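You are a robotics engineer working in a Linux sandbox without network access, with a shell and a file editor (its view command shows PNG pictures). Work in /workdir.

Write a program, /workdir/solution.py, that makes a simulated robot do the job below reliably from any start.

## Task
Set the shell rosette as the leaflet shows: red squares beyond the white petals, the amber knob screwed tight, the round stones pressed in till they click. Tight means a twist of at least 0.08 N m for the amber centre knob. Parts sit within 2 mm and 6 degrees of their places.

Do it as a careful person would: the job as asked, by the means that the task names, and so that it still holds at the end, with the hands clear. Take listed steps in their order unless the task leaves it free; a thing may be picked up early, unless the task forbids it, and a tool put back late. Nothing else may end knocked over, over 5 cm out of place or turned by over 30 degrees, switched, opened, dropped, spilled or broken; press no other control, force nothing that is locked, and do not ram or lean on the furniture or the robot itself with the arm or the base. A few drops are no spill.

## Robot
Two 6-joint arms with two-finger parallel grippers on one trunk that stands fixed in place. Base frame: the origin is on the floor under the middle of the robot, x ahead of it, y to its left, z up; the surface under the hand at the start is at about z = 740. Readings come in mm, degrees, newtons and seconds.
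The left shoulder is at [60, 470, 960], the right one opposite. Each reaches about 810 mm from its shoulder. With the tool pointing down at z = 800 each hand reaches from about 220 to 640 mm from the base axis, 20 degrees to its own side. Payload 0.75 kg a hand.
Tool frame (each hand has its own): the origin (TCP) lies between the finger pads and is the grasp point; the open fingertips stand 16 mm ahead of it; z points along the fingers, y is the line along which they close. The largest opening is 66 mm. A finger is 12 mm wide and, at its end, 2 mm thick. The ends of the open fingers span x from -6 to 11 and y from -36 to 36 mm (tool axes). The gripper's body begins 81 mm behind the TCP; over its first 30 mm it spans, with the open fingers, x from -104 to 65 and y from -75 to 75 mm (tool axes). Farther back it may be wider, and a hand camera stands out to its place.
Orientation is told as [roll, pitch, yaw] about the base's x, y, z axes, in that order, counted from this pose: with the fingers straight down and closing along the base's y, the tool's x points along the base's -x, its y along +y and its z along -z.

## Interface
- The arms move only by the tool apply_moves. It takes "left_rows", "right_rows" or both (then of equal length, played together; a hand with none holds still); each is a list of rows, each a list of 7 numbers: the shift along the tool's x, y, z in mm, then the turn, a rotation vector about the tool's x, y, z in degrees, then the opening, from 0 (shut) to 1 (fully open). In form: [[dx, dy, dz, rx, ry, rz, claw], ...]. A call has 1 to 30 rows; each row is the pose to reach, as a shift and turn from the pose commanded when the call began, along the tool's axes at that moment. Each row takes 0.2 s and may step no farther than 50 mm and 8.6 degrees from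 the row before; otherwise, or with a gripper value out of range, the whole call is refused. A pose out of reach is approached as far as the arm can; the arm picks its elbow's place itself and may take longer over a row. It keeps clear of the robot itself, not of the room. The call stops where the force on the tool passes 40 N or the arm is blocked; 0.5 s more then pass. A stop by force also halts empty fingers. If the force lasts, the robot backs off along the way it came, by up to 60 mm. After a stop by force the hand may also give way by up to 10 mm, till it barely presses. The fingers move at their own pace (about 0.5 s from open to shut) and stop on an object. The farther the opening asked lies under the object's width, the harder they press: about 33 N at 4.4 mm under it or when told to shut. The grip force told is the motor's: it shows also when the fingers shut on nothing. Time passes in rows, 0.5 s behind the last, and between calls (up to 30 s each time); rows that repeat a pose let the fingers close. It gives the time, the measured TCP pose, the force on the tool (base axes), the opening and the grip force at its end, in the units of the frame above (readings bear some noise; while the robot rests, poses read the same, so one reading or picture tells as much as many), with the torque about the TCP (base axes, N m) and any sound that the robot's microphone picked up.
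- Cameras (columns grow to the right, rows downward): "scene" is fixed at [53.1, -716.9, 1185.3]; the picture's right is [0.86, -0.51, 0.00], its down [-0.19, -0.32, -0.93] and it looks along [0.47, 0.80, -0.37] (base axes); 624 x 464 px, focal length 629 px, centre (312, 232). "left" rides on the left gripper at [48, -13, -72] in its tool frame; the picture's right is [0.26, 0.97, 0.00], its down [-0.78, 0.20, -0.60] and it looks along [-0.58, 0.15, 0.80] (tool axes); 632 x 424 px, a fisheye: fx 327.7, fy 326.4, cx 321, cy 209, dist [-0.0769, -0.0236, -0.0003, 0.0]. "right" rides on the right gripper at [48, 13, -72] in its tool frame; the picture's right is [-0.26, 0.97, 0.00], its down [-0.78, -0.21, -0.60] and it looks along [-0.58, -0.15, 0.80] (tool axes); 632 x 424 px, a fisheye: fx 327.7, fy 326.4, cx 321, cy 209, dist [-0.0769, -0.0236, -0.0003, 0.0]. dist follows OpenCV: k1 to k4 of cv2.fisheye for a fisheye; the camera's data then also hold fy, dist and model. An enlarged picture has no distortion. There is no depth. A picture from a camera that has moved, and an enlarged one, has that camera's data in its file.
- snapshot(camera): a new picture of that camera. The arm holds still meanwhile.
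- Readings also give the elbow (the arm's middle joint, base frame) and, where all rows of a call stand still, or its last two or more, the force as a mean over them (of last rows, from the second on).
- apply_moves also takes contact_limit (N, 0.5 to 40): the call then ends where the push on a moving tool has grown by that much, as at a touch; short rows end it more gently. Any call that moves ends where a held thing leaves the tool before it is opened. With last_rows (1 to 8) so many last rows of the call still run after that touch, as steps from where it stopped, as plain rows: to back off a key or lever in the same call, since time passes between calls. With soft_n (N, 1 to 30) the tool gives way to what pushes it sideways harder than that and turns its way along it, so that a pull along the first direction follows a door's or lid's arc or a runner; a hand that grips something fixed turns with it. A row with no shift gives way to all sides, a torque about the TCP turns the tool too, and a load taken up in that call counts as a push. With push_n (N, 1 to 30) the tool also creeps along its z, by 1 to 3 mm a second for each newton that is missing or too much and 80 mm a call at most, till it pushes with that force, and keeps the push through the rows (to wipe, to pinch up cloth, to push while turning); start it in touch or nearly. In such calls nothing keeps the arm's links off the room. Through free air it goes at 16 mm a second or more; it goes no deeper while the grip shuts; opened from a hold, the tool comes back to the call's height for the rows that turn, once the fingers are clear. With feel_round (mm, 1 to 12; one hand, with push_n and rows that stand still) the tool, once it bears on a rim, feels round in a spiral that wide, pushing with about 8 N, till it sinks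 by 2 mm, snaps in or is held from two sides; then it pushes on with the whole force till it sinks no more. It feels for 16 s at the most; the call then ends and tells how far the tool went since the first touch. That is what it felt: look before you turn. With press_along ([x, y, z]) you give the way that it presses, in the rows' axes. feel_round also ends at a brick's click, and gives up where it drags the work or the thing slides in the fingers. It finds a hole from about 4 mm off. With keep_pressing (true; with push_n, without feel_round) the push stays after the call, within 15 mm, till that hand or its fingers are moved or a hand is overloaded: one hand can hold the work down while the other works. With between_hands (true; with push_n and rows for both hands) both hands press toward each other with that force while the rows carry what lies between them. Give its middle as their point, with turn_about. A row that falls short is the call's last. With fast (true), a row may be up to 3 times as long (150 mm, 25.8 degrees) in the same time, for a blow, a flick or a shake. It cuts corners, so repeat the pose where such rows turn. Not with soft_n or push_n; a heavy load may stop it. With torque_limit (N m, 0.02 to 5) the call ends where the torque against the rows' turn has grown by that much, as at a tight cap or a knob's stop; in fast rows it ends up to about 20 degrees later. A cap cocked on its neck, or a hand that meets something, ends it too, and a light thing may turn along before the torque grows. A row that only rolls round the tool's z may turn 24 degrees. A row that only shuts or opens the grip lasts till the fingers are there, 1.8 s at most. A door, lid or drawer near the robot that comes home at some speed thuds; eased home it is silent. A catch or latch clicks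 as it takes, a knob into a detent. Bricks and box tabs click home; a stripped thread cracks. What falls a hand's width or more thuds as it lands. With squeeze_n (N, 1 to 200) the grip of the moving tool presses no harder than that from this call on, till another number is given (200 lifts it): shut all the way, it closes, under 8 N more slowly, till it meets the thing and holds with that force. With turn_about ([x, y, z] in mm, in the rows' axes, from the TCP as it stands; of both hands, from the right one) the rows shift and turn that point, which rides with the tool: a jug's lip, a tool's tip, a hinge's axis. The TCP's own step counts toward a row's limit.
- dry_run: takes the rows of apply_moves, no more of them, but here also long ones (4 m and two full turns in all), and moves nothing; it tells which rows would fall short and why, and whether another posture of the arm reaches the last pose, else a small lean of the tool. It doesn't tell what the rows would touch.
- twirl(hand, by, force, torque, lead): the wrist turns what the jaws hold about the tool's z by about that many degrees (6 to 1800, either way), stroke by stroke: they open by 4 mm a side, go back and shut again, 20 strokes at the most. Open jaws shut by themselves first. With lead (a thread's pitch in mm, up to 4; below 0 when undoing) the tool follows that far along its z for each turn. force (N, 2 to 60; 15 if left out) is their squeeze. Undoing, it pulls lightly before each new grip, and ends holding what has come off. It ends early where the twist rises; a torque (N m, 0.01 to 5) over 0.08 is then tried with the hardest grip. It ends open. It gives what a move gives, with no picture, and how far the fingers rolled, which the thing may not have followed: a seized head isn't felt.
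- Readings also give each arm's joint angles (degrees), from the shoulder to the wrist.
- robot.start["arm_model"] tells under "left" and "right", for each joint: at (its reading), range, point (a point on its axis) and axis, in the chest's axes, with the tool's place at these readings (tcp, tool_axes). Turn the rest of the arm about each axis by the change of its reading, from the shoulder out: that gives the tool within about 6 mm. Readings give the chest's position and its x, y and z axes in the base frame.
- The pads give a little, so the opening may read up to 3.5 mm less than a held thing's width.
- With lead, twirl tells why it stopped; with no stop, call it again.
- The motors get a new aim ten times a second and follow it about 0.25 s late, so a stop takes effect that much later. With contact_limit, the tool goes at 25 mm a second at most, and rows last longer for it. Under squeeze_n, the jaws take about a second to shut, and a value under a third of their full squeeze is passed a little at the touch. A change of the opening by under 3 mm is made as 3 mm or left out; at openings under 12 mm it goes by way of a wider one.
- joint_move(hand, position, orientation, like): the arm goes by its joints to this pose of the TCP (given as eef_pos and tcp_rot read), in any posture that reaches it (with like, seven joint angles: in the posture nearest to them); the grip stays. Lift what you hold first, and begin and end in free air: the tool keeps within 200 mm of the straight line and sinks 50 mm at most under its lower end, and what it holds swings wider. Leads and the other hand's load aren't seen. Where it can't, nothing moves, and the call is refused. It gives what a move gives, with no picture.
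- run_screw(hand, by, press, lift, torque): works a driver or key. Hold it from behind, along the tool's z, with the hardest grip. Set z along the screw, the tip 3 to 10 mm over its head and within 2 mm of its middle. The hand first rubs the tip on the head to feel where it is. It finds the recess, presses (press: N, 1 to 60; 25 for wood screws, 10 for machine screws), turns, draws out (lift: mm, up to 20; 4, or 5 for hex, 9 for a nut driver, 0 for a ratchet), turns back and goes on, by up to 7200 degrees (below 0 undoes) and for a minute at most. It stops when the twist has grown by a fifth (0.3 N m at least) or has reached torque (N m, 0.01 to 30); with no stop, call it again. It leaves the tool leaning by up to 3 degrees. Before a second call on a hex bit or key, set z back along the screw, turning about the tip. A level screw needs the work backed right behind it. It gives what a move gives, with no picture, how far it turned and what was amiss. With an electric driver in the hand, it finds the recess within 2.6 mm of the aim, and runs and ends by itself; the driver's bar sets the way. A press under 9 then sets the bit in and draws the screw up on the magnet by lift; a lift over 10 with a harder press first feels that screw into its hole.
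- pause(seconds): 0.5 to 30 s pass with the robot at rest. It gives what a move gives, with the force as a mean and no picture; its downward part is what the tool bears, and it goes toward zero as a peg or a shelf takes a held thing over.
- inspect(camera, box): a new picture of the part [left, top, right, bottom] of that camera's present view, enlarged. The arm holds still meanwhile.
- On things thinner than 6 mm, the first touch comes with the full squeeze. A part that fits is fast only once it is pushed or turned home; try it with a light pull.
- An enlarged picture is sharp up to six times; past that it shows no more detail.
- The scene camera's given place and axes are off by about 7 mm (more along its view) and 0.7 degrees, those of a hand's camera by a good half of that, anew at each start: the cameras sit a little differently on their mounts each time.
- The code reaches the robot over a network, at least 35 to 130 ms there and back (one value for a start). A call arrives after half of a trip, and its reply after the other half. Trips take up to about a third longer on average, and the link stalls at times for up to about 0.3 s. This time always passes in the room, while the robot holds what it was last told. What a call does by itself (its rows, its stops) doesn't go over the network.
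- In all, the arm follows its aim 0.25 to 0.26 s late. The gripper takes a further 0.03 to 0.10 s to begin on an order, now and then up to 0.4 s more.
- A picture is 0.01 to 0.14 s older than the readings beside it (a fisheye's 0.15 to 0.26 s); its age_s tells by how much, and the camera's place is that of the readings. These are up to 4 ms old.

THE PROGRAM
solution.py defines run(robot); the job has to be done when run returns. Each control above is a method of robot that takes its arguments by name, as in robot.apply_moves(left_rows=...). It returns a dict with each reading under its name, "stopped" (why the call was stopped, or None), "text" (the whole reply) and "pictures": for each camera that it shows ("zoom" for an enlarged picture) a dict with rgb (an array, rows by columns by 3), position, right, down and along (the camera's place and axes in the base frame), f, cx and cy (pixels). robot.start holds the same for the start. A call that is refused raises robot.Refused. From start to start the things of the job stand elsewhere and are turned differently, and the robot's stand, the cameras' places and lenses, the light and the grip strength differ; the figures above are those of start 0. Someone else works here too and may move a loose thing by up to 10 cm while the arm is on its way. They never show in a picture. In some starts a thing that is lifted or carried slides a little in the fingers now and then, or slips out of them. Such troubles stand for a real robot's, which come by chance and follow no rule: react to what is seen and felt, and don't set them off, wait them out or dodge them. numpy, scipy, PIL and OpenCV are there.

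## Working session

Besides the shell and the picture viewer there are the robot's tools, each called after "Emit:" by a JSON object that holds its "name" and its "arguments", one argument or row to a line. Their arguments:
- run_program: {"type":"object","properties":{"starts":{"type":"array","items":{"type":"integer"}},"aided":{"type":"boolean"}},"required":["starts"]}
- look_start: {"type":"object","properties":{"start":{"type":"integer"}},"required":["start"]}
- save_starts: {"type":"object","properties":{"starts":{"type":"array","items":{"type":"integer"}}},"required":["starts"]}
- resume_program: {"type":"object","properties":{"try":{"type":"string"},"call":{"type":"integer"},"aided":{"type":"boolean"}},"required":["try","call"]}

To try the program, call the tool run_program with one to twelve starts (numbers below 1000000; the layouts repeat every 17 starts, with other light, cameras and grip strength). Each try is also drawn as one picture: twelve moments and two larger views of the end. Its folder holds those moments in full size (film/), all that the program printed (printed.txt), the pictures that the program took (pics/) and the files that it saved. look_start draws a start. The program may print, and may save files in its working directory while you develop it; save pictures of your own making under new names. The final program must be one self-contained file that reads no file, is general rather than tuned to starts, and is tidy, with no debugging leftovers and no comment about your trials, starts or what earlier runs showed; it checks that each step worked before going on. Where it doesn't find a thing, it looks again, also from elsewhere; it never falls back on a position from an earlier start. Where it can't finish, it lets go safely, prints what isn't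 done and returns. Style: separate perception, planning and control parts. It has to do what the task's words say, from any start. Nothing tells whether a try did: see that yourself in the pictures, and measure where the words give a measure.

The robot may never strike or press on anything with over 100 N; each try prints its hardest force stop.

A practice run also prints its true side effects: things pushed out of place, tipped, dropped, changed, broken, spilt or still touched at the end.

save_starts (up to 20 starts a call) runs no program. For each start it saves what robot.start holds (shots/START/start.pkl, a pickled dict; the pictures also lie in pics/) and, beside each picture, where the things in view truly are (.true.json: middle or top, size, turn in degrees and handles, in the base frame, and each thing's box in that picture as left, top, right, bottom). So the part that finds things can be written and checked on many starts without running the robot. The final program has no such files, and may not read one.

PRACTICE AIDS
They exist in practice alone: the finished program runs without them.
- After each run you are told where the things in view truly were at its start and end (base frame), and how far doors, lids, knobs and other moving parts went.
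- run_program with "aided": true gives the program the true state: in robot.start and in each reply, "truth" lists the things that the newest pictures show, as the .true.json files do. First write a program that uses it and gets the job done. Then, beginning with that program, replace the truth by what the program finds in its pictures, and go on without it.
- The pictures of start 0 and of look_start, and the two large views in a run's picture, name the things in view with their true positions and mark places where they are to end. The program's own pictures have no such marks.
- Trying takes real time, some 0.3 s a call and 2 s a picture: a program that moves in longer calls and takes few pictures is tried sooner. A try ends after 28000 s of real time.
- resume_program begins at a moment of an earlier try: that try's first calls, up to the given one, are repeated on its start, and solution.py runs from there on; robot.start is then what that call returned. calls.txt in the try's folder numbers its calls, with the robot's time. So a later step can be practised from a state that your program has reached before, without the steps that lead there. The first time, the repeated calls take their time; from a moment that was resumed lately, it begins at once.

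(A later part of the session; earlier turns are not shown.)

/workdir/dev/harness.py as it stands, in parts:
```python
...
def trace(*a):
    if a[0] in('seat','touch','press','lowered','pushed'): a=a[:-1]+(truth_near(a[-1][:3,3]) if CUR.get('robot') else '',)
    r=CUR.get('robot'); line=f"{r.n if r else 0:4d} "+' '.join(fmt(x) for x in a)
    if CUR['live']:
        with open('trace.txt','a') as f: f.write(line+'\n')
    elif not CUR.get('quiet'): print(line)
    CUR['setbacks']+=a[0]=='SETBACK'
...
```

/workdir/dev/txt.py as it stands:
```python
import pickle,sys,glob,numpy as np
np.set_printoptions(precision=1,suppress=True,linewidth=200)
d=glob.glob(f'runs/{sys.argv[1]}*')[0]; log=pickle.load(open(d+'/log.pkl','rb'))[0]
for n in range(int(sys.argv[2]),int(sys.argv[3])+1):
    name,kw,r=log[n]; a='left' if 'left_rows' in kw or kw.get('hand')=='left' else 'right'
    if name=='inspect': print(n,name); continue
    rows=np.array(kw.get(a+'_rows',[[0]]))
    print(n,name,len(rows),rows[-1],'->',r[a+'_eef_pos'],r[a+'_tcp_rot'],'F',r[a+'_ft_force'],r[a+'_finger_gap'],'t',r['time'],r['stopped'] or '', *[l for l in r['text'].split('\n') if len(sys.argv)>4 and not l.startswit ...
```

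Emit:
{"name": "run_program", "arguments": {
  "starts": [1,2,3,5,7,10,11,13,15,16],
  "aided": true
}}

```text
start 1: the program ran to its end; ended at 2138 s after 1094 calls; force stops 2, the hardest at 40 N; side effects: none; picture: runs/028_start1/film.png
truly, at the start (base frame, mm): round plaque middle [530.0, -23.0, 764.0], turned -90.0 degrees; white shell petal middle [515.0, 232.0, 757.0], turned 5.0 degrees; red square stone middle [505.0, -245.0, 757.0], turned 140.0 degrees; pink shell petal middle [455.0, 139.0, 757.0], turned -115.0 degrees; blue square stone middle [468.0, -226.0, 757.0], turned 100.0 degrees; white shell petal middle [440.0, 232.0, 757.0], turned 10.0 degrees; red square stone middle [435.0, -360.0, 747.0], turned 162.0 degrees; pink shell petal middle [621.0, 124.0, 757.0], turned -30.0 degrees; blue square stone middle [584.0, -181.0, 757.0], turned 90.0 degrees; white shell petal middle [594.0, 205.0, 757.0], turned -29.0 degrees; red square stone middle [614.0, -296.0, 757.0], turned 45.0 degrees; pink shell petal middle [515.0, 157.0, 757.0], turned 175.0 degrees; blue square stone middle [510.0, -203.0, 757.0], turned -91.0 degrees; teal round stone middle [393.0, 104.0, 757.0], turned 167.0 degrees; teal round stone middle [300.0, 66.0, 747.0], turned -107.0 degrees; teal round stone middle [314.0, 23.0, 750.0], turned 87.0 degrees
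truly, at the end (base frame, mm): round plaque middle [529.0, -19.0, 764.0], turned -91.0 degrees; white shell petal middle [507.0, -55.0, 777.0], turned -122.0 degrees; red square stone middle [486.0, -89.0, 777.0], turned 104.0 degrees; pink shell petal middle [551.0, 18.0, 777.0], turned 59.0 degrees; blue square stone middle [568.0, -91.0, 777.0], turned 164.0 degrees; white shell petal middle [508.0, 19.0, 777.0], turned 119.0 degrees; red square stone middle [490.0, 53.0, 777.0], turned 164.0 degrees; pink shell petal middle [549.0, -56.0, 777.0], turned -61.0 degrees; white shell petal middle [572.0, -20.0, 777.0], turned -1.0 degrees; red square stone middle [610.0, -21.0, 777.0], turned 44.0 degrees; pink shell petal middle [486.0, -18.0, 777.0], turned 178.0 degrees; blue square stone middle [571.0, 51.0, 777.0], turned -76.0 degrees; teal round stone middle [531.0, 57.0, 777.0], turned -179.0 degrees; teal round stone middle [594.0, -59.0, 777.0], turned 132.0 degrees; teal round stone middle [596.0, 17.0, 777.0], turned 113.0 degrees; teal round stone middle [462.0, -55.0, 777.0], turned -115.0 degrees
Setback: the pink petal doesn't go in.
Setback: the teal round stone doesn't go home.
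Setback: the teal round stone doesn't go home.
Setback: the teal round stone doesn't go home.
The rosette is set.
real 1294

start 2: the program ran to its end; ended at 1896 s after 969 calls; force stops 3, the hardest at 40 N; side effects: none; picture: runs/028_start2/film.png
truly, at the start (base frame, mm): round plaque middle [556.0, -1.0, 764.0], turned -96.0 degrees; white shell petal middle [514.0, 261.0, 757.0], turned 43.0 degrees; red square stone middle [530.0, -224.0, 757.0], turned -68.0 degrees; pink shell petal middle [443.0, 192.0, 757.0], turned 26.0 degrees; blue square stone middle [459.0, -204.0, 757.0], turned -87.0 degrees; white shell petal middle [410.0, 271.0, 757.0], turned 69.0 degrees; red square stone middle [406.0, -276.0, 757.0], turned 113.0 degrees; pink shell petal middle [610.0, 243.0, 757.0], turned 163.0 degrees; blue square stone middle [568.0, -179.0, 757.0], turned -44.0 degrees; white shell petal middle [609.0, 326.0, 757.0], turned 86.0 degrees; red square stone middle [587.0, -275.0, 757.0], turned 87.0 degrees; pink shell petal middle [515.0, 207.0, 757.0], turned 175.0 degrees; blue square stone middle [505.0, -183.0, 757.0], turned 34.0 degrees; teal round stone middle [386.0, 184.0, 757.0], turned -163.0 degrees; teal round stone middle [312.0, 152.0, 750.0], turned 97.0 degrees; teal round stone middle [387.0, 135.0, 757.0], turned 63.0 degrees
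truly, at the end (base frame, mm): round plaque middle [559.0, 5.0, 764.0], turned -95.0 degrees; white shell petal middle [541.0, 44.0, 777.0], turned 116.0 degrees; red square stone middle [512.0, -62.0, 777.0], turned -80.0 degrees; pink shell petal middle [583.0, 41.0, 777.0], turned 55.0 degrees; blue square stone middle [594.0, -69.0, 777.0], turned -20.0 degrees; white shell petal middle [535.0, -29.0, 777.0], turned -125.0 degrees; red square stone middle [524.0, 79.0, 777.0], turned 160.0 degrees; pink shell petal middle [577.0, -33.0, 777.0], turned -65.0 degrees; blue square stone middle [606.0, 73.0, 777.0], turned -80.0 degrees; white shell petal middle [602.0, 2.0, 777.0], turned -5.0 degrees; red square stone middle [641.0, -2.0, 777.0], turned 130.0 degrees; pink shell petal middle [516.0, 9.0, 777.0], turned 176.0 degrees; blue square stone middle [478.0, 12.0, 777.0], turned 40.0 degrees; teal round stone middle [565.0, 81.0, 777.0], turned -140.0 degrees; teal round stone middle [491.0, -27.0, 777.0], turned 85.0 degrees; teal round stone middle [622.0, -38.0, 777.0], turned -39.0 degrees
Setback: the arm was stopped on its way.
Setback: the teal round stone doesn't go home.
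Setback: the teal round stone doesn't go home.
The rosette is set.
real 1161

start 3: the program ran to its end; ended at 1919 s after 1023 calls; force stops 2, the hardest at 40 N; side effects: none; picture: runs/028_start3/film.png
truly, at the start (base frame, mm): round plaque middle [556.0, 55.0, 764.0], turned 179.0 degrees; white shell petal middle [477.0, 358.0, 757.0], turned 13.0 degrees; red square stone middle [484.0, -204.0, 757.0], turned -130.0 degrees; pink shell petal middle [417.0, 272.0, 757.0], turned 171.0 degrees; blue square stone middle [404.0, -96.0, 757.0], turned 124.0 degrees; white shell petal middle [439.0, 312.0, 757.0], turned 9.0 degrees; red square stone middle [419.0, -246.0, 757.0], turned -125.0 degrees; pink shell petal middle [591.0, 277.0, 757.0], turned 96.0 degrees; blue square stone middle [600.0, -100.0, 757.0], turned -160.0 degrees; white shell petal middle [564.0, 370.0, 756.0], turned 112.0 degrees; red square stone middle [531.0, -245.0, 757.0], turned -14.0 degrees; pink shell petal middle [524.0, 262.0, 757.0], turned 168.0 degrees; blue square stone middle [451.0, -113.0, 757.0], turned 178.0 degrees; teal round stone middle [355.0, 168.0, 757.0], turned 179.0 degrees; teal round stone middle [332.0, 115.0, 757.0], turned 166.0 degrees; teal round stone middle [388.0, 95.0, 757.0], turned 133.0 degrees
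truly, at the end (base frame, mm): round plaque middle [564.0, 67.0, 764.0], turned 176.0 degrees; white shell petal middle [566.0, 110.0, 777.0], turned 86.0 degrees; red square stone middle [491.0, 30.0, 777.0], turned -109.0 degrees; pink shell petal middle [602.0, 86.0, 777.0], turned 27.0 degrees; blue square stone middle [637.0, 104.0, 777.0], turned 71.0 degrees; white shell petal middle [526.0, 48.0, 777.0], turned -153.0 degrees; red square stone middle [632.0, 22.0, 777.0], turned -169.0 degrees; pink shell petal middle [561.0, 25.0, 777.0], turned -94.0 degrees; blue square stone middle [495.0, 112.0, 777.0], turned -79.0 degrees; white shell petal middle [599.0, 44.0, 777.0], turned -34.0 degrees; red square stone middle [568.0, 149.0, 777.0], turned 41.0 degrees; pink shell petal middle [528.0, 91.0, 777.0], turned 147.0 degrees; blue square stone middle [558.0, -14.0, 777.0], turned 131.0 degrees; teal round stone middle [488.0, 72.0, 777.0], turned 173.0 degrees; teal round stone middle [606.0, 131.0, 777.0], turned -178.0 degrees; teal round stone middle [530.0, 135.0, 777.0], turned -105.0 degrees
Setback: the amber knob slipped from the fingers.
Setback: the pink petal doesn't sit in its setting.
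Setback: the teal round stone doesn't go home.
Setback: the teal round stone doesn't go home.
The rosette is set.
real 1191

start 5: the program ran to its end; ended at 1736 s after 850 calls; force stops 0; side effects: none; picture: runs/028_start5/film.png
truly, at the start (base frame, mm): round plaque middle [480.0, 127.0, 764.0], turned -90.0 degrees; white shell petal middle [455.0, 376.0, 757.0], turned 55.0 degrees; red square stone middle [519.0, -145.0, 757.0], turned 8.0 degrees; pink shell petal middle [359.0, 319.0, 757.0], turned -100.0 degrees; blue square stone middle [440.0, -74.0, 757.0], turned 56.0 degrees; white shell petal middle [360.0, 390.0, 757.0], turned 144.0 degrees; red square stone middle [399.0, -170.0, 757.0], turned -31.0 degrees; pink shell petal middle [552.0, 335.0, 757.0], turned -144.0 degrees; blue square stone middle [556.0, -65.0, 757.0], turned -150.0 degrees; white shell petal middle [613.0, 355.0, 747.0], turned 88.0 degrees; red square stone middle [555.0, -175.0, 757.0], turned 123.0 degrees; pink shell petal middle [465.0, 307.0, 757.0], turned 175.0 degrees; blue square stone middle [460.0, -26.0, 757.0], turned -28.0 degrees; teal round stone middle [265.0, 299.0, 747.0], turned 27.0 degrees; teal round stone middle [267.0, 217.0, 747.0], turned 124.0 degrees; teal round stone middle [269.0, 171.0, 752.0], turned 177.0 degrees
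truly, at the end (base frame, mm): round plaque middle [478.0, 124.0, 764.0], turned -96.0 degrees; white shell petal middle [453.0, 90.0, 777.0], turned -126.0 degrees; red square stone middle [444.0, 199.0, 777.0], turned 69.0 degrees; pink shell petal middle [503.0, 159.0, 777.0], turned 54.0 degrees; blue square stone middle [396.0, 132.0, 777.0], turned 39.0 degrees; white shell petal middle [460.0, 163.0, 777.0], turned 114.0 degrees; red square stone middle [430.0, 58.0, 777.0], turned -81.0 degrees; pink shell petal middle [496.0, 85.0, 777.0], turned -65.0 degrees; blue square stone middle [511.0, 49.0, 777.0], turned -111.0 degrees; white shell petal middle [520.0, 120.0, 777.0], turned -5.0 degrees; red square stone middle [559.0, 116.0, 777.0], turned 129.0 degrees; pink shell petal middle [435.0, 129.0, 777.0], turned 175.0 degrees; blue square stone middle [526.0, 190.0, 777.0], turned 9.0 degrees; teal round stone middle [540.0, 80.0, 777.0], turned 143.0 degrees; teal round stone middle [416.0, 168.0, 777.0], turned 62.0 degrees; teal round stone middle [409.0, 93.0, 777.0], turned 24.0 degrees
Setback: the pink petal isn't where it was seen.
The rosette is set.
real 1025

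start 7: the program ran to its end; ended at 1742 s after 929 calls; force stops 0; side effects: none; picture: runs/028_start7/film.png
truly, at the start (base frame, mm): round plaque middle [537.0, 50.0, 764.0], turned -87.0 degrees; white shell petal middle [488.0, 292.0, 757.0], turned 67.0 degrees; red square stone middle [488.0, -203.0, 757.0], turned -33.0 degrees; pink shell petal middle [421.0, 183.0, 757.0], turned -121.0 degrees; blue square stone middle [426.0, -157.0, 757.0], turned -58.0 degrees; white shell petal middle [429.0, 325.0, 757.0], turned 175.0 degrees; red square stone middle [453.0, -264.0, 757.0], turned 74.0 degrees; pink shell petal middle [633.0, 211.0, 757.0], turned -69.0 degrees; blue square stone middle [618.0, -172.0, 757.0], turned -59.0 degrees; white shell petal middle [618.0, 347.0, 757.0], turned -122.0 degrees; red square stone middle [617.0, -253.0, 757.0], turned 80.0 degrees; pink shell petal middle [512.0, 190.0, 757.0], turned 163.0 degrees; blue square stone middle [564.0, -171.0, 757.0], turned 20.0 degrees; teal round stone middle [369.0, 140.0, 757.0], turned -135.0 degrees; teal round stone middle [320.0, 112.0, 747.0], turned 93.0 degrees; teal round stone middle [374.0, 96.0, 757.0], turned -87.0 degrees
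truly, at the end (base frame, mm): round plaque middle [541.0, 52.0, 764.0], turned -87.0 degrees; white shell petal middle [518.0, 88.0, 777.0], turned 124.0 degrees; red square stone middle [504.0, -20.0, 777.0], turned -72.0 degrees; pink shell petal middle [560.0, 91.0, 777.0], turned 64.0 degrees; blue square stone middle [578.0, 125.0, 777.0], turned 108.0 degrees; white shell petal middle [522.0, 14.0, 777.0], turned -117.0 degrees; red square stone middle [496.0, 121.0, 777.0], turned 168.0 degrees; pink shell petal middle [565.0, 17.0, 777.0], turned -56.0 degrees; blue square stone middle [586.0, -16.0, 777.0], turned -12.0 degrees; white shell petal middle [584.0, 55.0, 777.0], turned 3.0 degrees; red square stone middle [623.0, 57.0, 777.0], turned 138.0 degrees; pink shell petal middle [498.0, 50.0, 777.0], turned -177.0 degrees; blue square stone middle [459.0, 48.0, 777.0], turned 48.0 degrees; teal round stone middle [473.0, 87.0, 777.0], turned -168.0 degrees; teal round stone middle [605.0, 94.0, 777.0], turned 61.0 degrees; teal round stone middle [478.0, 11.0, 777.0], turned -139.0 degrees
Setback: the white petal doesn't sit in its setting.
Setback: the white petal doesn't lie as it was seen.
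Setback: the white petal doesn't sit in its setting.
Setback: the white petal doesn't lie as it was seen.
Setback: the blue square sits badly in the fingers.
The rosette is set.
real 1070

start 10: the program ran to its end; ended at 1991 s after 1034 calls; force stops 0; side effects: none; picture: runs/028_start10/film.png
truly, at the start (base frame, mm): round plaque middle [480.0, 77.0, 764.0], turned -90.0 degrees; white shell petal middle [455.0, 327.0, 757.0], turned -37.0 degrees; red square stone middle [476.0, -230.0, 757.0], turned -25.0 degrees; pink shell petal middle [394.0, 236.0, 757.0], turned -80.0 degrees; blue square stone middle [358.0, -97.0, 757.0], turned -94.0 degrees; white shell petal middle [389.0, 371.0, 757.0], turned 155.0 degrees; red square stone middle [414.0, -192.0, 757.0], turned -58.0 degrees; pink shell petal middle [558.0, 293.0, 757.0], turned -171.0 degrees; blue square stone middle [572.0, -62.0, 757.0], turned 45.0 degrees; white shell petal middle [531.0, 369.0, 757.0], turned -70.0 degrees; red square stone middle [583.0, -159.0, 757.0], turned 142.0 degrees; pink shell petal middle [465.0, 257.0, 757.0], turned 175.0 degrees; blue square stone middle [438.0, -61.0, 757.0], turned -65.0 degrees; teal round stone middle [326.0, 280.0, 757.0], turned 99.0 degrees; teal round stone middle [266.0, 192.0, 747.0], turned -17.0 degrees; teal round stone middle [286.0, 123.0, 757.0], turned 176.0 degrees
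truly, at the end (base frame, mm): round plaque middle [480.0, 76.0, 764.0], turned -95.0 degrees; white shell petal middle [456.0, 41.0, 777.0], turned -125.0 degrees; red square stone middle [445.0, 150.0, 777.0], turned -20.0 degrees; pink shell petal middle [504.0, 112.0, 777.0], turned 56.0 degrees; blue square stone middle [526.0, 143.0, 777.0], turned 10.0 degrees; white shell petal middle [462.0, 115.0, 777.0], turned 116.0 degrees; red square stone middle [434.0, 9.0, 777.0], turned -80.0 degrees; pink shell petal middle [498.0, 38.0, 777.0], turned -65.0 degrees; blue square stone middle [515.0, 2.0, 777.0], turned 70.0 degrees; white shell petal middle [523.0, 73.0, 777.0], turned -5.0 degrees; red square stone middle [562.0, 69.0, 777.0], turned 130.0 degrees; pink shell petal middle [438.0, 79.0, 777.0], turned 176.0 degrees; blue square stone middle [399.0, 82.0, 777.0], turned -50.0 degrees; teal round stone middle [412.0, 44.0, 777.0], turned 81.0 degrees; teal round stone middle [474.0, 0.0, 777.0], turned 146.0 degrees; teal round stone middle [486.0, 152.0, 777.0], turned -156.0 degrees
Setback: the white petal slipped from the fingers.
Setback: the blue square can't be set as it is held.
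Setback: the blue square can't be set as it is held.
Setback: the blue square sits badly in the fingers.
Setback: the blue square can't be set as it is held.
Setback: the blue square can't be set as it is held.
Setback: the blue square can't be set as it is held.
Setback: the blue square can't be set as it is held.
Setback: the blue square can't be set as it is held.
The rosette is set.
real 1208

start 11: the program ran to its end; ended at 1717 s after 896 calls; force stops 0; side effects: none; picture: runs/028_start11/film.png
truly, at the start (base frame, mm): round plaque middle [491.0, 80.0, 764.0], turned -6.0 degrees; white shell petal middle [424.0, 439.0, 755.0], turned 77.0 degrees; red square stone middle [438.0, -168.0, 757.0], turned 95.0 degrees; pink shell petal middle [381.0, 276.0, 757.0], turned -138.0 degrees; blue square stone middle [382.0, -58.0, 757.0], turned -106.0 degrees; white shell petal middle [382.0, 350.0, 757.0], turned 24.0 degrees; red square stone middle [367.0, -172.0, 757.0], turned 109.0 degrees; pink shell petal middle [513.0, 298.0, 757.0], turned -74.0 degrees; blue square stone middle [522.0, -61.0, 757.0], turned -78.0 degrees; white shell petal middle [483.0, 410.0, 757.0], turned 4.0 degrees; red square stone middle [556.0, -133.0, 757.0], turned -30.0 degrees; pink shell petal middle [461.0, 272.0, 757.0], turned -76.0 degrees; blue square stone middle [411.0, -103.0, 757.0], turned 58.0 degrees; teal round stone middle [321.0, 294.0, 757.0], turned -91.0 degrees; teal round stone middle [284.0, 240.0, 757.0], turned 73.0 degrees; teal round stone middle [318.0, 180.0, 757.0], turned -91.0 degrees
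truly, at the end (base frame, mm): round plaque middle [488.0, 77.0, 764.0], turned -7.0 degrees; white shell petal middle [483.0, 35.0, 777.0], turned -97.0 degrees; red square stone middle [478.0, -4.0, 777.0], turned 128.0 degrees; pink shell petal middle [493.0, 119.0, 777.0], turned 84.0 degrees; blue square stone middle [413.0, 44.0, 777.0], turned -112.0 degrees; white shell petal middle [453.0, 103.0, 777.0], turned 144.0 degrees; red square stone middle [422.0, 126.0, 777.0], turned -172.0 degrees; pink shell petal middle [522.0, 51.0, 777.0], turned -37.0 degrees; white shell petal middle [527.0, 94.0, 777.0], turned 23.0 degrees; red square stone middle [563.0, 109.0, 777.0], turned -22.0 degrees; pink shell petal middle [448.0, 60.0, 777.0], turned -157.0 degrees; blue square stone middle [553.0, 27.0, 777.0], turned 8.0 degrees; teal round stone middle [442.0, 16.0, 777.0], turned -114.0 degrees; teal round stone middle [518.0, 7.0, 777.0], turned -139.0 degrees; teal round stone middle [412.0, 86.0, 777.0], turned -98.0 degrees; teal round stone middle [533.0, 138.0, 777.0], turned 93.0 degrees
Setback: the white petal doesn't lie as it was seen.
Setback: the fingers didn't close as they should.
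The rosette is set.
real 1051

start 13: the program ran to its end; ended at 1758 s after 932 calls; force stops 0; side effects: none; picture: runs/028_start13/film.png
truly, at the start (base frame, mm): round plaque middle [480.0, 27.0, 764.0], turned -90.0 degrees; white shell petal middle [465.0, 282.0, 757.0], turned 5.0 degrees; red square stone middle [460.0, -218.0, 757.0], turned -84.0 degrees; pink shell petal middle [412.0, 182.0, 757.0], turned 114.0 degrees; blue square stone middle [407.0, -139.0, 757.0], turned 32.0 degrees; white shell petal middle [436.0, 352.0, 753.0], turned 88.0 degrees; red square stone middle [424.0, -234.0, 757.0], turned -108.0 degrees; pink shell petal middle [579.0, 186.0, 757.0], turned -149.0 degrees; blue square stone middle [581.0, -153.0, 757.0], turned -75.0 degrees; white shell petal middle [615.0, 318.0, 753.0], turned -23.0 degrees; red square stone middle [568.0, -224.0, 757.0], turned 176.0 degrees; pink shell petal middle [465.0, 207.0, 757.0], turned 175.0 degrees; blue square stone middle [531.0, -117.0, 757.0], turned -31.0 degrees; teal round stone middle [305.0, 206.0, 757.0], turned 0.0 degrees; teal round stone middle [290.0, 157.0, 757.0], turned 84.0 degrees; teal round stone middle [285.0, 97.0, 757.0], turned -55.0 degrees
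truly, at the end (base frame, mm): round plaque middle [491.0, 37.0, 764.0], turned -95.0 degrees; white shell petal middle [466.0, 2.0, 777.0], turned -125.0 degrees; red square stone middle [444.0, -30.0, 777.0], turned -80.0 degrees; pink shell petal middle [448.0, 40.0, 777.0], turned 176.0 degrees; blue square stone middle [525.0, -37.0, 777.0], turned -20.0 degrees; white shell petal middle [472.0, 76.0, 777.0], turned 115.0 degrees; red square stone middle [455.0, 111.0, 777.0], turned -110.0 degrees; pink shell petal middle [509.0, -2.0, 777.0], turned -66.0 degrees; blue square stone middle [537.0, 105.0, 777.0], turned -80.0 degrees; white shell petal middle [533.0, 34.0, 777.0], turned -4.0 degrees; red square stone middle [572.0, 30.0, 777.0], turned -140.0 degrees; pink shell petal middle [515.0, 72.0, 777.0], turned 55.0 degrees; blue square stone middle [409.0, 43.0, 777.0], turned -50.0 degrees; teal round stone middle [484.0, -39.0, 777.0], turned -84.0 degrees; teal round stone middle [428.0, 80.0, 777.0], turned 71.0 degrees; teal round stone middle [560.0, 69.0, 777.0], turned -52.0 degrees
Setback: the teal round stone doesn't sit in its setting.
Setback: the red square doesn't go home.
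The rosette is set.
real 1068

start 15: the program ran to its end; ended at 1790 s after 880 calls; force stops 0; side effects: none; picture: runs/028_start15/film.png
truly, at the start (base frame, mm): round plaque middle [500.0, -41.0, 764.0], turned -92.0 degrees; white shell petal middle [450.0, 293.0, 747.0], turned 0.0 degrees; red square stone middle [494.0, -266.0, 757.0], turned 40.0 degrees; pink shell petal middle [376.0, 118.0, 757.0], turned -22.0 degrees; blue square stone middle [408.0, -200.0, 757.0], turned -61.0 degrees; white shell petal middle [358.0, 237.0, 757.0], turned 44.0 degrees; red square stone middle [404.0, -250.0, 757.0], turned 34.0 degrees; pink shell petal middle [564.0, 155.0, 757.0], turned -150.0 degrees; blue square stone middle [532.0, -225.0, 757.0], turned -75.0 degrees; white shell petal middle [542.0, 243.0, 757.0], turned 159.0 degrees; red square stone middle [528.0, -327.0, 757.0], turned -133.0 degrees; pink shell petal middle [442.0, 114.0, 757.0], turned 31.0 degrees; blue square stone middle [497.0, -227.0, 757.0], turned 110.0 degrees; teal round stone middle [313.0, 135.0, 757.0], turned -89.0 degrees; teal round stone middle [299.0, 84.0, 757.0], turned -124.0 degrees; teal round stone middle [326.0, -8.0, 757.0], turned 90.0 degrees
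truly, at the end (base frame, mm): round plaque middle [503.0, -43.0, 764.0], turned -90.0 degrees; white shell petal middle [545.0, -43.0, 777.0], turned 0.0 degrees; red square stone middle [462.0, 29.0, 777.0], turned 75.0 degrees; pink shell petal middle [524.0, -5.0, 777.0], turned 59.0 degrees; blue square stone middle [421.0, -42.0, 777.0], turned -45.0 degrees; white shell petal middle [482.0, -5.0, 777.0], turned 119.0 degrees; red square stone middle [461.0, -113.0, 777.0], turned 15.0 degrees; pink shell petal middle [460.0, -42.0, 777.0], turned 180.0 degrees; blue square stone middle [544.0, 28.0, 777.0], turned -165.0 degrees; white shell petal middle [481.0, -79.0, 777.0], turned -121.0 degrees; red square stone middle [584.0, -43.0, 777.0], turned -135.0 degrees; pink shell petal middle [524.0, -80.0, 777.0], turned -61.0 degrees; blue square stone middle [543.0, -114.0, 777.0], turned 165.0 degrees; teal round stone middle [503.0, 33.0, 777.0], turned -85.0 degrees; teal round stone middle [437.0, -4.0, 777.0], turned -106.0 degrees; teal round stone middle [437.0, -80.0, 777.0], turned 111.0 degrees
The rosette is set.
real 1077

start 16: the program ran to its end; ended at 2207 s after 1143 calls; force stops 0; side effects: none; picture: runs/028_start16/film.png
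truly, at the start (base frame, mm): round plaque middle [531.0, -8.0, 764.0], turned -90.0 degrees; white shell petal middle [517.0, 247.0, 757.0], turned 5.0 degrees; red square stone middle [562.0, -346.0, 747.0], turned 4.0 degrees; pink shell petal middle [442.0, 172.0, 757.0], turned -10.0 degrees; blue square stone middle [474.0, -221.0, 757.0], turned -115.0 degrees; white shell petal middle [438.0, 274.0, 757.0], turned 113.0 degrees; red square stone middle [413.0, -275.0, 757.0], turned 159.0 degrees; pink shell petal middle [632.0, 146.0, 757.0], turned -4.0 degrees; blue square stone middle [587.0, -168.0, 757.0], turned 120.0 degrees; white shell petal middle [583.0, 191.0, 757.0], turned -149.0 degrees; red square stone middle [587.0, -279.0, 757.0], turned -115.0 degrees; pink shell petal middle [517.0, 172.0, 757.0], turned 175.0 degrees; blue square stone middle [502.0, -179.0, 757.0], turned -87.0 degrees; teal round stone middle [372.0, 163.0, 757.0], turned -90.0 degrees; teal round stone middle [391.0, 114.0, 757.0], turned -19.0 degrees; teal round stone middle [386.0, 58.0, 757.0], turned -28.0 degrees
truly, at the end (base frame, mm): round plaque middle [527.0, -4.0, 764.0], turned -93.0 degrees; white shell petal middle [570.0, -6.0, 777.0], turned -3.0 degrees; red square stone middle [609.0, -9.0, 777.0], turned 42.0 degrees; pink shell petal middle [551.0, 32.0, 777.0], turned 57.0 degrees; blue square stone middle [564.0, -77.0, 777.0], turned -108.0 degrees; white shell petal middle [508.0, 35.0, 777.0], turned 117.0 degrees; red square stone middle [482.0, -73.0, 777.0], turned 102.0 degrees; pink shell petal middle [546.0, -42.0, 777.0], turned -64.0 degrees; blue square stone middle [572.0, 65.0, 777.0], turned 102.0 degrees; white shell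 petal middle [504.0, -40.0, 777.0], turned -123.0 degrees; red square stone middle [490.0, 69.0, 777.0], turned -18.0 degrees; pink shell petal middle [484.0, -1.0, 777.0], turned 176.0 degrees; blue square stone middle [445.0, 0.0, 777.0], turned -48.0 degrees; teal round stone middle [464.0, 38.0, 777.0], turned -46.0 degrees; teal round stone middle [532.0, 72.0, 777.0], turned -47.0 degrees; teal round stone middle [591.0, -46.0, 777.0], turned -99.0 degrees
Setback: the teal round stone doesn't lie as it was seen.
Setback: the teal round stone isn't where it was seen.
Setback: the arm was stopped on its way.
Setback: the arm was stopped on its way.
The rosette is set.
real 1327
```

View /workdir/runs/028_start1/film.png

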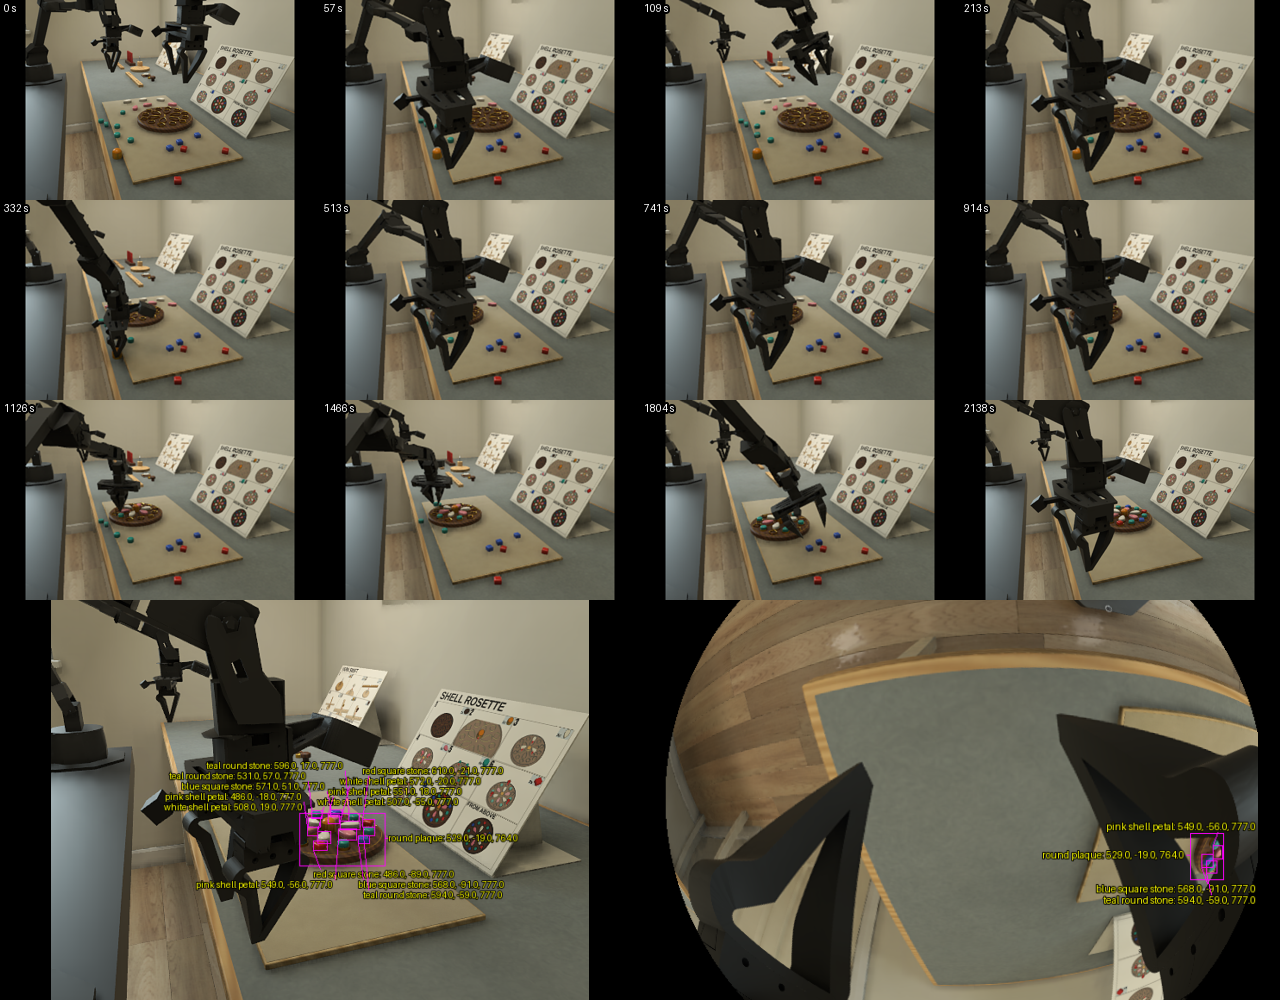

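```bash
cd /workdir; f=runs/028_start1/trace.txt; grep -n -E "SETBACK|stopped" $f | cut -c1-150; n=$(grep -n "SETBACK the teal" $f | head -1 | cut -d: -f1); sed -n "$((n-32)),$((n+62))p" $f | cut -c1-130
```

```text
140: 300 !! None stopped in row 13 (left hand): the torque grew by the amount asked; the commanded pose is 
240: 450 SETBACK the pink petal doesn't go in
360: 629 SETBACK the teal round stone doesn't go home
375: 657 SETBACK the teal round stone doesn't go home
389: 681 !! None stopped in row 5 (right hand): the force on the tool passed its limit at 40 N (the reading
391: 683 SETBACK the teal round stone doesn't go home
511: 872 !! None stopped in row 4 (left hand): the force on the tool passed its limit at 40 N (the readings
 584 down [-1.4 -0.9 0.1]
 587 ==== teal [340.2 -88.7 757.7] 0 5
 589 measure teal 1 0.76 0.35 [341.6 -87.3 749.5] [0.0 0.0 1.0] 0.00
 589 plan right True tilt 10.00 10.00
 591 pick refit [0.4 -0.3 0.2 -0.0 -0.0 -0.1] 0.90
 592 settled 0 [0.4 -1.0 0.0] -1.56
 593 settled 1 [-0.3 -0.4 0.0] -0.10
 594 shut 19.10 20.90 [-0.3 0.3 -0.3]
 597 in hand [-0.3 0.1 -0.7 0.0 -0.2 -0.0] 0.95
 597 plaque [0.4 0.3 -0.5 -0.1 -0.0 -0.0]
 599 settled 1 [-0.4 0.3 0.0] 1.05
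 600 lowered [-0.4 0.3 4.2] 7.90 
 601 pushed [-0.8 -1.1 0.6] 9.70 
 603 !! snap 
 604 ==== press right 7.50
 606 plaque [-0.4 -0.5 -0.7 -0.0 -0.1 -0.0]
 606 seat teal [-0.4 -0.1 0.5 -0.1 -0.3 -0.1] 0.70 
 609 settled 1 [0.5 -0.2 0.0] -0.38
 610 touch [0.5 -0.1 -0.1] 5.50 
 611 press 10 [0.5 -0.5 -0.2] 15.40 
 612 press 16 [0.7 -0.5 -0.1] 20.30 
 613 press 22 [0.6 -0.7 -0.1] 23.40 
 616 settled 1 [0.1 0.7 0.0] 1.93
 617 touch [-0.2 0.7 -0.0] 3.90 
 618 press 10 [-0.2 0.4 -0.1] 15.90 
 619 press 16 [0.1 0.4 -0.2] 20.40 
 620 press 22 [0.0 0.2 -0.2] 27.20 
 623 settled 1 [0.1 0.2 0.0] 0.26
 624 touch [0.2 0.5 0.0] 4.20 
 625 press 10 [0.2 0.2 -0.0] 15.30 
 626 press 16 [0.3 -0.0 -0.2] 20.40 
 627 press 22 [0.3 -0.1 -0.2] 24.70 
 629 SETBACK the teal round stone doesn't go home
 634 found plaque [-0.8 -0.9 0.0 0.0 0.0 -0.2]
 634 ==== press right 7.50
 639 plaque [0.1 0.3 -0.6 -0.1 0.0 0.1]
 639 seat teal [-0.4 -0.1 0.4 0.0 -0.2 0.0] 0.66 
 643 settled 2 [-0.1 -0.0 0.0] -1.38
 644 touch [0.0 0.3 -0.1] 5.70 
 645 press 10 [0.2 0.1 -0.2] 15.20 
 646 press 16 [0.1 -0.3 -0.1] 20.90 
 647 press 24 [0.0 -0.6 -0.1] 27.40 
 651 settled 2 [-0.1 -0.1 0.0] 0.48
 652 touch [-0.8 -0.3 0.3] 5.10 
 653 press 10 [-0.8 -0.7 0.1] 16.60 
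 654 press 16 [-0.7 -1.2 -0.1] 20.50 
 655 press 24 [-0.7 -1.4 -0.1] 25.10 
 657 SETBACK the teal round stone doesn't go home
 662 found plaque [0.0 -0.1 0.0 0.0 0.0 -0.1]
 662 ==== press right 7.50
 667 plaque [-0.3 -0.2 -0.8 -0.1 0.0 0.0]
 667 seat teal [-0.4 -0.2 0.4 -0.1 -0.3 0.2] 0.66 
 670 settled 1 [0.7 -0.2 0.0] -1.41
 671 touch [0.1 0.0 0.1] 5.60 
 672 press 10 [0.1 -0.4 -0.0] 16.00 
 673 press 16 [0.1 -0.5 -0.0] 18.80 
 674 press 26 [0.1 -0.9 -0.0] 28.70 
 677 settled 1 [0.2 0.2 0.0] -0.79
 678 touch [0.4 0.6 -0.0] 5.00 
 679 press 10 [0.4 0.3 -0.2] 15.70 
 680 press 16 [0.4 0.1 -0.2] 20.10 
 681 !! None stopped in row 5 (right hand): the force on the tool passed its limit at 40 N (the reading
 681 press 26 [0.0 0.1 0.0] 0.10 
 683 SETBACK the teal round stone doesn't go home
 683 sync False [0.2 -3.2 -1.2 -0.0 0.7 0.2]
 689 found plaque [-0.3 0.0 0.0 0.0 0.0 -0.1]
 689 ==== teal [443.0 -15.6 776.7] 1 5
 692 measure teal 1 0.99 0.47 [441.7 -15.9 770.0] [0.0 0.0 1.0] 0.00
 692 plan right True tilt 10.00 10.00
 697 pick refit [0.5 -0.6 0.0 0.0 -0.0 0.1] 0.96
 698 settled 0 [-1.6 0.0 0.0] -1.83
 700 settled 2 [-0.4 0.4 0.0] -0.92
 701 shut 19.10 20.90 [-0.3 -0.2 -0.8]
 702 !! pop 
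 704 in hand [-0.3 -0.1 0.5 -0.0 -0.2 0.0] 0.61
 704 plaque [-3.0 -3.7 -0.6 -0.0 -0.0 -0.5]
 706 settled 1 [-0.4 -0.1 0.0] 2.27
 707 lowered [-0.3 -0.6 1.4] 5.50 
 710 ==== press right 5.00
 712 plaque [-0.3 -0.3 -0.6 -0.0 0.0 0.0]
 712 seat teal [0.1 0.3 1.1 -0.1 0.2 -0.1] 0.82 
 715 settled 1 [-0.6 0.3 0.0] -0.47
 716 touch [-0.4 1.4 1.0] 4.90 
 717 !! snap 
 717 press 10 [-0.6 0.8 -0.3] 13.20 
 718 ==== teal [374.6 -139.3 757.7] 0 4
 720 measure teal 1 0.94 0.48 [375.5 -138.0 749.8] [0.0 0.0 1.0] 0.00
 720 plan right True tilt 20.00 20.00
 723 pick refit [0.1 -0.2 -0.1 -0.0 0.0 -0.1] 0.94
 724 settled 0 [0.1 1.0 0.0] -1.50
 725 settled 1 [0.4 0.4 0.0] -0.14
 726 shut 19.10 20.90 [-0.1 0.6 -0.7]
 729 in hand [0.5 0.1 -0.7 0.0 -0.6 0.0] 0.78
 729 plaque [-0.2 -0.3 -1.5 -0.1 -0.0 -0.0]
 731 settled 1 [-0.4 -0.2 -0.0] 0.92
```

```bash
cd /workdir; cat > dev/ctx.sh <<'E'
#!/bin/bash
# ctx.sh RUN lo hi
awk -v lo=$2 -v hi=$3 '$1>=lo && $1<=hi' /workdir/runs/$1/trace.txt | grep -v -E " (settled|plaque) " | cut -c1-${4:-120}
E
chmod +x dev/ctx.sh; grep -H -E "SETBACK|force on|pop|thud|crack" runs/028*/trace.txt | sed 's/runs.028_//; s/.trace.txt//' | cut -c1-100; dev/ctx.sh 028_start1 395 450
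```

```text
start1: 450 SETBACK the pink petal doesn't go in
start1: 629 SETBACK the teal round stone doesn't go home
start1: 657 SETBACK the teal round stone doesn't go home
start1: 681 !! None stopped in row 5 (right hand): the force on the tool passed its limit at 40 N (t
start1: 683 SETBACK the teal round stone doesn't go home
start1: 702 !! pop 
start1: 872 !! None stopped in row 4 (left hand): the force on the tool passed its limit at 40 N (th
start10: 272 SETBACK the white petal slipped from the fingers
start10: 805 SETBACK the blue square can't be set as it is held
start10: 829 SETBACK the blue square can't be set as it is held
start10: 852 SETBACK the blue square sits badly in the fingers
start10: 874 SETBACK the blue square can't be set as it is held
start10: 901 SETBACK the blue square can't be set as it is held
start10: 923 SETBACK the blue square can't be set as it is held
start10: 945 SETBACK the blue square can't be set as it is held
start10: 969 SETBACK the blue square can't be set as it is held
start11: 278 SETBACK the white petal doesn't lie as it was seen
start11: 780 SETBACK the fingers didn't close as they should
start13: 540 SETBACK the teal round stone doesn't sit in its setting
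start13: 762 SETBACK the red square doesn't go home
start16:  91 SETBACK the teal round stone doesn't lie as it was seen
start16: 129 SETBACK the teal round stone isn't where it was seen
start16: 208 SETBACK the arm was stopped on its way
start16: 422 SETBACK the arm was stopped on its way
start2: 471 SETBACK the arm was stopped on its way
start2: 660 !! None stopped in row 4 (right hand): the force on the tool passed its limit at 40 N (t
start2: 662 SETBACK the teal round stone doesn't go home
start2: 679 !! None stopped in row 5 (right hand): the force on the tool passed its limit at 40 N (t
start2: 687 !! None stopped in row 4 (right hand): the force on the tool passed its limit at 40 N (t
start2: 689 SETBACK the teal round stone doesn't go home
start3: 140 SETBACK the amber knob slipped from the fingers
start3: 384 SETBACK the pink petal doesn't sit in its setting
start3: 642 !! None stopped in row 4 (left hand): the force on the tool passed its limit at 40 N (th
start3: 644 SETBACK the teal round stone doesn't go home
start3: 656 !! None stopped in row 5 (left hand): the force on the tool passed its limit at 40 N (th
start3: 666 SETBACK the teal round stone doesn't go home
start5: 403 SETBACK the pink petal isn't where it was seen
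start7: 303 SETBACK the white petal doesn't sit in its setting
start7: 309 SETBACK the white petal doesn't lie as it was seen
start7: 334 SETBACK the white petal doesn't sit in its setting
start7: 340 SETBACK the white petal doesn't lie as it was seen
start7: 866 SETBACK the blue square sits badly in the fingers
 397 ==== press left 7.50
 399 seat white [-0.6 0.2 0.7 -0.1 -0.4 0.6] 0.77 TRUE z 777 tilt 0
 403 touch [-0.2 -0.6 0.1] 4.00 TRUE z 777 tilt 0
 404 press 5 [-0.2 -0.3 -0.2] 13.00 TRUE z 777 tilt 1
 405 ==== pink [631.8 120.7 757.7] 0 3
 407 measure pink 1 0.81 0.13 [628.6 123.9 750.7] [0.0 -0.0 1.0] 0.03
 407 plan left True tilt 30.01 30.00
 409 pick refit [-1.2 0.6 -0.2 0.0 0.0 0.3] 0.91
 412 shut 20.70 22.40 [-0.2 -0.2 0.2]
 415 in hand [0.5 0.0 -0.5 0.0 1.0 0.1] 0.85
 420 lowered [0.2 -1.4 5.8] 9.00 TRUE z 782 tilt 2
 421 pushed [-0.5 -0.0 4.9] 9.90 TRUE z 780 tilt 8
 423 in hand [-0.2 -0.2 -0.2 0.0 -3.1 -0.0] 0.78
 425 lowered [1.2 -0.4 6.1] 9.70 TRUE z 781 tilt 5
 426 pushed [-0.6 0.5 4.9] 9.20 TRUE z 780 tilt 8
 428 in hand [-0.4 0.0 -0.0 -0.0 -2.0 -0.1] 0.66
 430 lowered [0.9 -1.4 6.7] 7.70 TRUE z 781 tilt 5
 431 pushed [-0.0 1.1 4.8] 4.60 TRUE z 779 tilt 7
 433 in hand [-0.2 0.0 0.3 0.0 -0.1 0.0] 0.88
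 435 lowered [1.1 -1.2 6.1] 8.30 TRUE z 782 tilt 2
 436 pushed [0.1 0.4 5.4] 9.70 TRUE z 780 tilt 7
 438 in hand [-0.7 -0.1 0.6 -0.0 -4.4 -0.1] 0.69
 443 lowered [1.3 -1.0 6.6] 8.00 TRUE z 781 tilt 8
 444 pushed [-0.8 0.1 5.4] 11.40 TRUE z 780 tilt 8
 446 in hand [-0.0 0.2 -0.1 -0.0 0.5 0.0] 0.80
 448 lowered [1.7 -1.4 6.6] 8.30 TRUE z 782 tilt 1
 449 pushed [0.7 -0.4 6.1] 9.90 TRUE z 781 tilt 4
 450 SETBACK the pink petal doesn't go in
```

```bash
cd /workdir; dev/ctx.sh 028_start2 630 705; echo; dev/ctx.sh 028_start3 615 680; echo;  dev/ctx.sh 028_start1 862 880; python3 dev/txt.py 028_start1 868 874 | cut -c1-200
```

```text
 633 lowered [1.3 1.4 5.1] 10.00 
 634 pushed [-1.2 -1.4 1.9] 7.00 
 637 ==== press right 5.00
 639 seat teal [0.3 0.1 1.3 -0.1 0.2 -0.2] 0.72 
 643 touch [0.7 0.6 2.7] 5.60 
 644 press 10 [0.0 0.2 2.2] 15.40 
 645 press 16 [-0.1 0.4 2.1] 18.60 
 646 press 22 [-0.3 0.5 2.0] 20.80 
 650 touch [1.4 0.8 1.8] 4.40 
 651 press 10 [1.5 0.9 1.7] 16.40 
 652 press 16 [1.5 0.7 1.6] 19.70 
 653 press 22 [1.5 0.6 1.6] 24.60 
 657 touch [1.2 1.3 2.0] 5.30 
 658 press 10 [0.0 0.3 1.7] 13.30 
 659 press 16 [-0.3 0.2 1.5] 20.00 
 660 !! None stopped in row 4 (right hand): the force on the tool passed its limit at 40 N (the reading
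 660 press 22 [-0.8 -0.2 1.6] -0.50 
 662 SETBACK the teal round stone doesn't go home
 662 sync False [0.1 -3.5 -0.9 0.1 0.4 0.2]
 667 ==== press right 5.00
 672 seat teal [-0.2 -0.2 1.0 0.2 -0.1 0.2] 0.70 
 676 touch [0.8 0.8 1.5] 5.20 
 677 press 10 [0.7 0.7 1.5] 14.00 
 678 press 16 [0.7 0.6 1.4] 20.80 
 679 !! None stopped in row 5 (right hand): the force on the tool passed its limit at 40 N (the reading
 679 press 24 [0.4 0.4 1.7] 0.10 
 684 touch [0.5 0.5 1.5] 10.20 
 685 press 10 [0.6 0.5 1.4] 19.80 
 686 press 16 [0.6 0.4 1.3] 24.80 
 687 !! None stopped in row 4 (right hand): the force on the tool passed its limit at 40 N (the reading
 687 press 24 [0.7 0.2 1.4] -0.30 
 689 SETBACK the teal round stone doesn't go home
 689 sync False [-0.2 -3.7 -0.4 0.0 -0.3 0.0]
 694 ==== press right 5.00
 699 seat teal [-0.1 -0.2 0.8 0.1 -0.1 -0.2] 0.73 
 703 touch [1.4 1.0 0.9] 11.70 
 704 press 10 [1.3 0.9 0.9] 13.90 
 705 !! snap 
 705 press 16 [1.1 0.8 0.2] 21.10 

 617 lowered [0.3 -0.2 2.2] 6.30 
 620 ==== press left 10.00
 622 seat teal [0.7 -0.1 1.3 -0.3 0.4 0.1] 0.73 
 626 touch [0.5 -1.1 1.7] 11.70 
 627 press 10 [-1.5 0.0 1.1] 16.50 
 628 press 16 [-2.3 0.6 0.6] 19.40 
 629 press 22 [-6.4 3.0 -0.5] 22.50 
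 633 touch [0.9 -0.9 2.0] 5.80 
 634 press 10 [0.2 -0.7 1.7] 13.00 
 635 press 16 [-1.7 0.5 0.8] 19.80 
 636 press 22 [-4.8 2.3 -0.0] 24.50 
 639 touch [0.1 0.8 1.9] 5.90 
 640 press 10 [-1.5 1.8 0.9] 13.60 
 641 press 16 [-1.5 1.7 0.8] 16.90 
 642 !! None stopped in row 4 (left hand): the force on the tool passed its limit at 40 N (the readings
 642 press 22 [-3.6 3.7 0.9] 2.70 
 644 SETBACK the teal round stone doesn't go home
 644 sync False [0.1 -3.2 -1.4 0.0 0.7 0.3]
 647 ==== press left 10.00
 649 seat teal [0.3 -0.2 1.1 0.2 0.3 0.1] 0.71 
 653 touch [1.6 -0.8 1.7] 4.90 
 654 press 10 [0.5 0.1 1.4] 13.30 
 655 press 16 [0.1 0.3 0.9] 21.50 
 656 !! None stopped in row 5 (left hand): the force on the tool passed its limit at 40 N (the readings
 656 press 24 [-1.0 0.5 1.5] 0.90 
 661 touch [1.6 -1.7 2.2] 8.50 
 662 press 10 [1.5 -1.6 1.9] 15.90 
 663 press 16 [1.4 -1.5 1.7] 18.50 
 664 press 24 [1.2 -1.4 1.3] 27.40 
 666 SETBACK the teal round stone doesn't go home
 666 sync False [-0.1 -3.7 -0.2 0.1 -0.2 -0.3]
 669 ==== press left 7.50
 671 seat teal [0.3 -0.3 0.9 -0.1 0.5 0.0] 0.74 
 675 touch [0.3 -0.3 1.3] 6.30 
 676 !! snap 
 676 press 10 [0.3 -0.1 -0.1] 12.80 
 677 ==== teal [339.6 59.9 760.3] 1 1
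 679 measure teal 1 0.95 0.77 [345.6 63.5 760.5] [1.0 0.0 0.0] 0.00
 679 plan topple left 0.00

 863 ==== press left 15.00
 865 seat teal [0.6 -0.3 1.7 0.1 1.1 0.3] 0.65 TRUE z 780 tilt 6
 869 touch [-0.2 0.1 1.4] 6.70 TRUE z 779 tilt 1
 870 press 10 [-1.1 1.2 0.8] 12.90 TRUE z 778 tilt 4
 871 press 16 [-2.5 2.5 0.8] 19.00 TRUE z 778 tilt 5
 872 !! None stopped in row 4 (left hand): the force on the tool passed its limit at 40 N (the readings
 872 press 22 [-3.8 3.6 0.4] 0.70 TRUE z 778 tilt 5
 877 touch [1.4 -0.3 1.1] 8.00 TRUE z 778 tilt 5
 878 press 10 [1.4 0.1 1.1] 18.90 TRUE z 778 tilt 5
 879 press 16 [1.2 0.3 1.1] 22.60 TRUE z 778 tilt 5
 880 press 22 [1.0 0.9 0.9] 25.40 TRUE z 778 tilt 5
868 apply_moves 4 [-10.9  -2.2 -15.3   0.1  -2.5  -0.4   0. ] -> [501.2, 21.7, 803.4] [0.3, -13.0, -43.7] F [2.8, -3.4, -1.0] 0.0 t 1728.1 
869 apply_moves 7 [12.1  0.5 19.1 -0.1  2.4  0.   0. ] -> [500.9, 21.6, 801.9] [0.2, -13.1, -43.7] F [1.1, -1.3, 6.7] 0.0 t 1730.0 
870 apply_moves 7 [17.5 -0.  18.1 -0.   3.4 -0.   0. ] -> [500.0, 22.7, 801.3] [0.2, -13.0, -43.7] F [5.4, -5.6, 12.9] 0.0 t 1732.0 
871 apply_moves 4 [ 9.8  0.3 10.8 -0.1  1.9  0.   0. ] -> [498.7, 23.9, 801.4] [0.2, -12.7, -43.7] F [13.5, -13.4, 19.0] 0.0 t 1733.3 
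872 apply_moves 4 [ 9.8  0.1 10.  -0.   1.9  0.   0. ] -> [497.4, 25.0, 801.0] [0.1, -12.4, -43.6] F [-8.8, 9.5, 0.7] 0.0 t 1734.5 stopped in row 4 (left hand): the force on the tool passed its limit 
873 apply_moves 2 [0. 0. 0. 0. 0. 0. 0.] -> [497.5, 24.9, 801.2] [0.1, -12.4, -43.6] F [-7.8, 6.9, -1.0] 0.0 t 1735.5 
874 apply_moves 3 [-1.8 -2.7  7.5 -0.1  0.7  0.8  0. ] -> [501.2, 20.5, 802.8] [0.4, -12.8, -44.0] F [-14.0, 14.4, 1.3] 0.0 t 1736.7 
```

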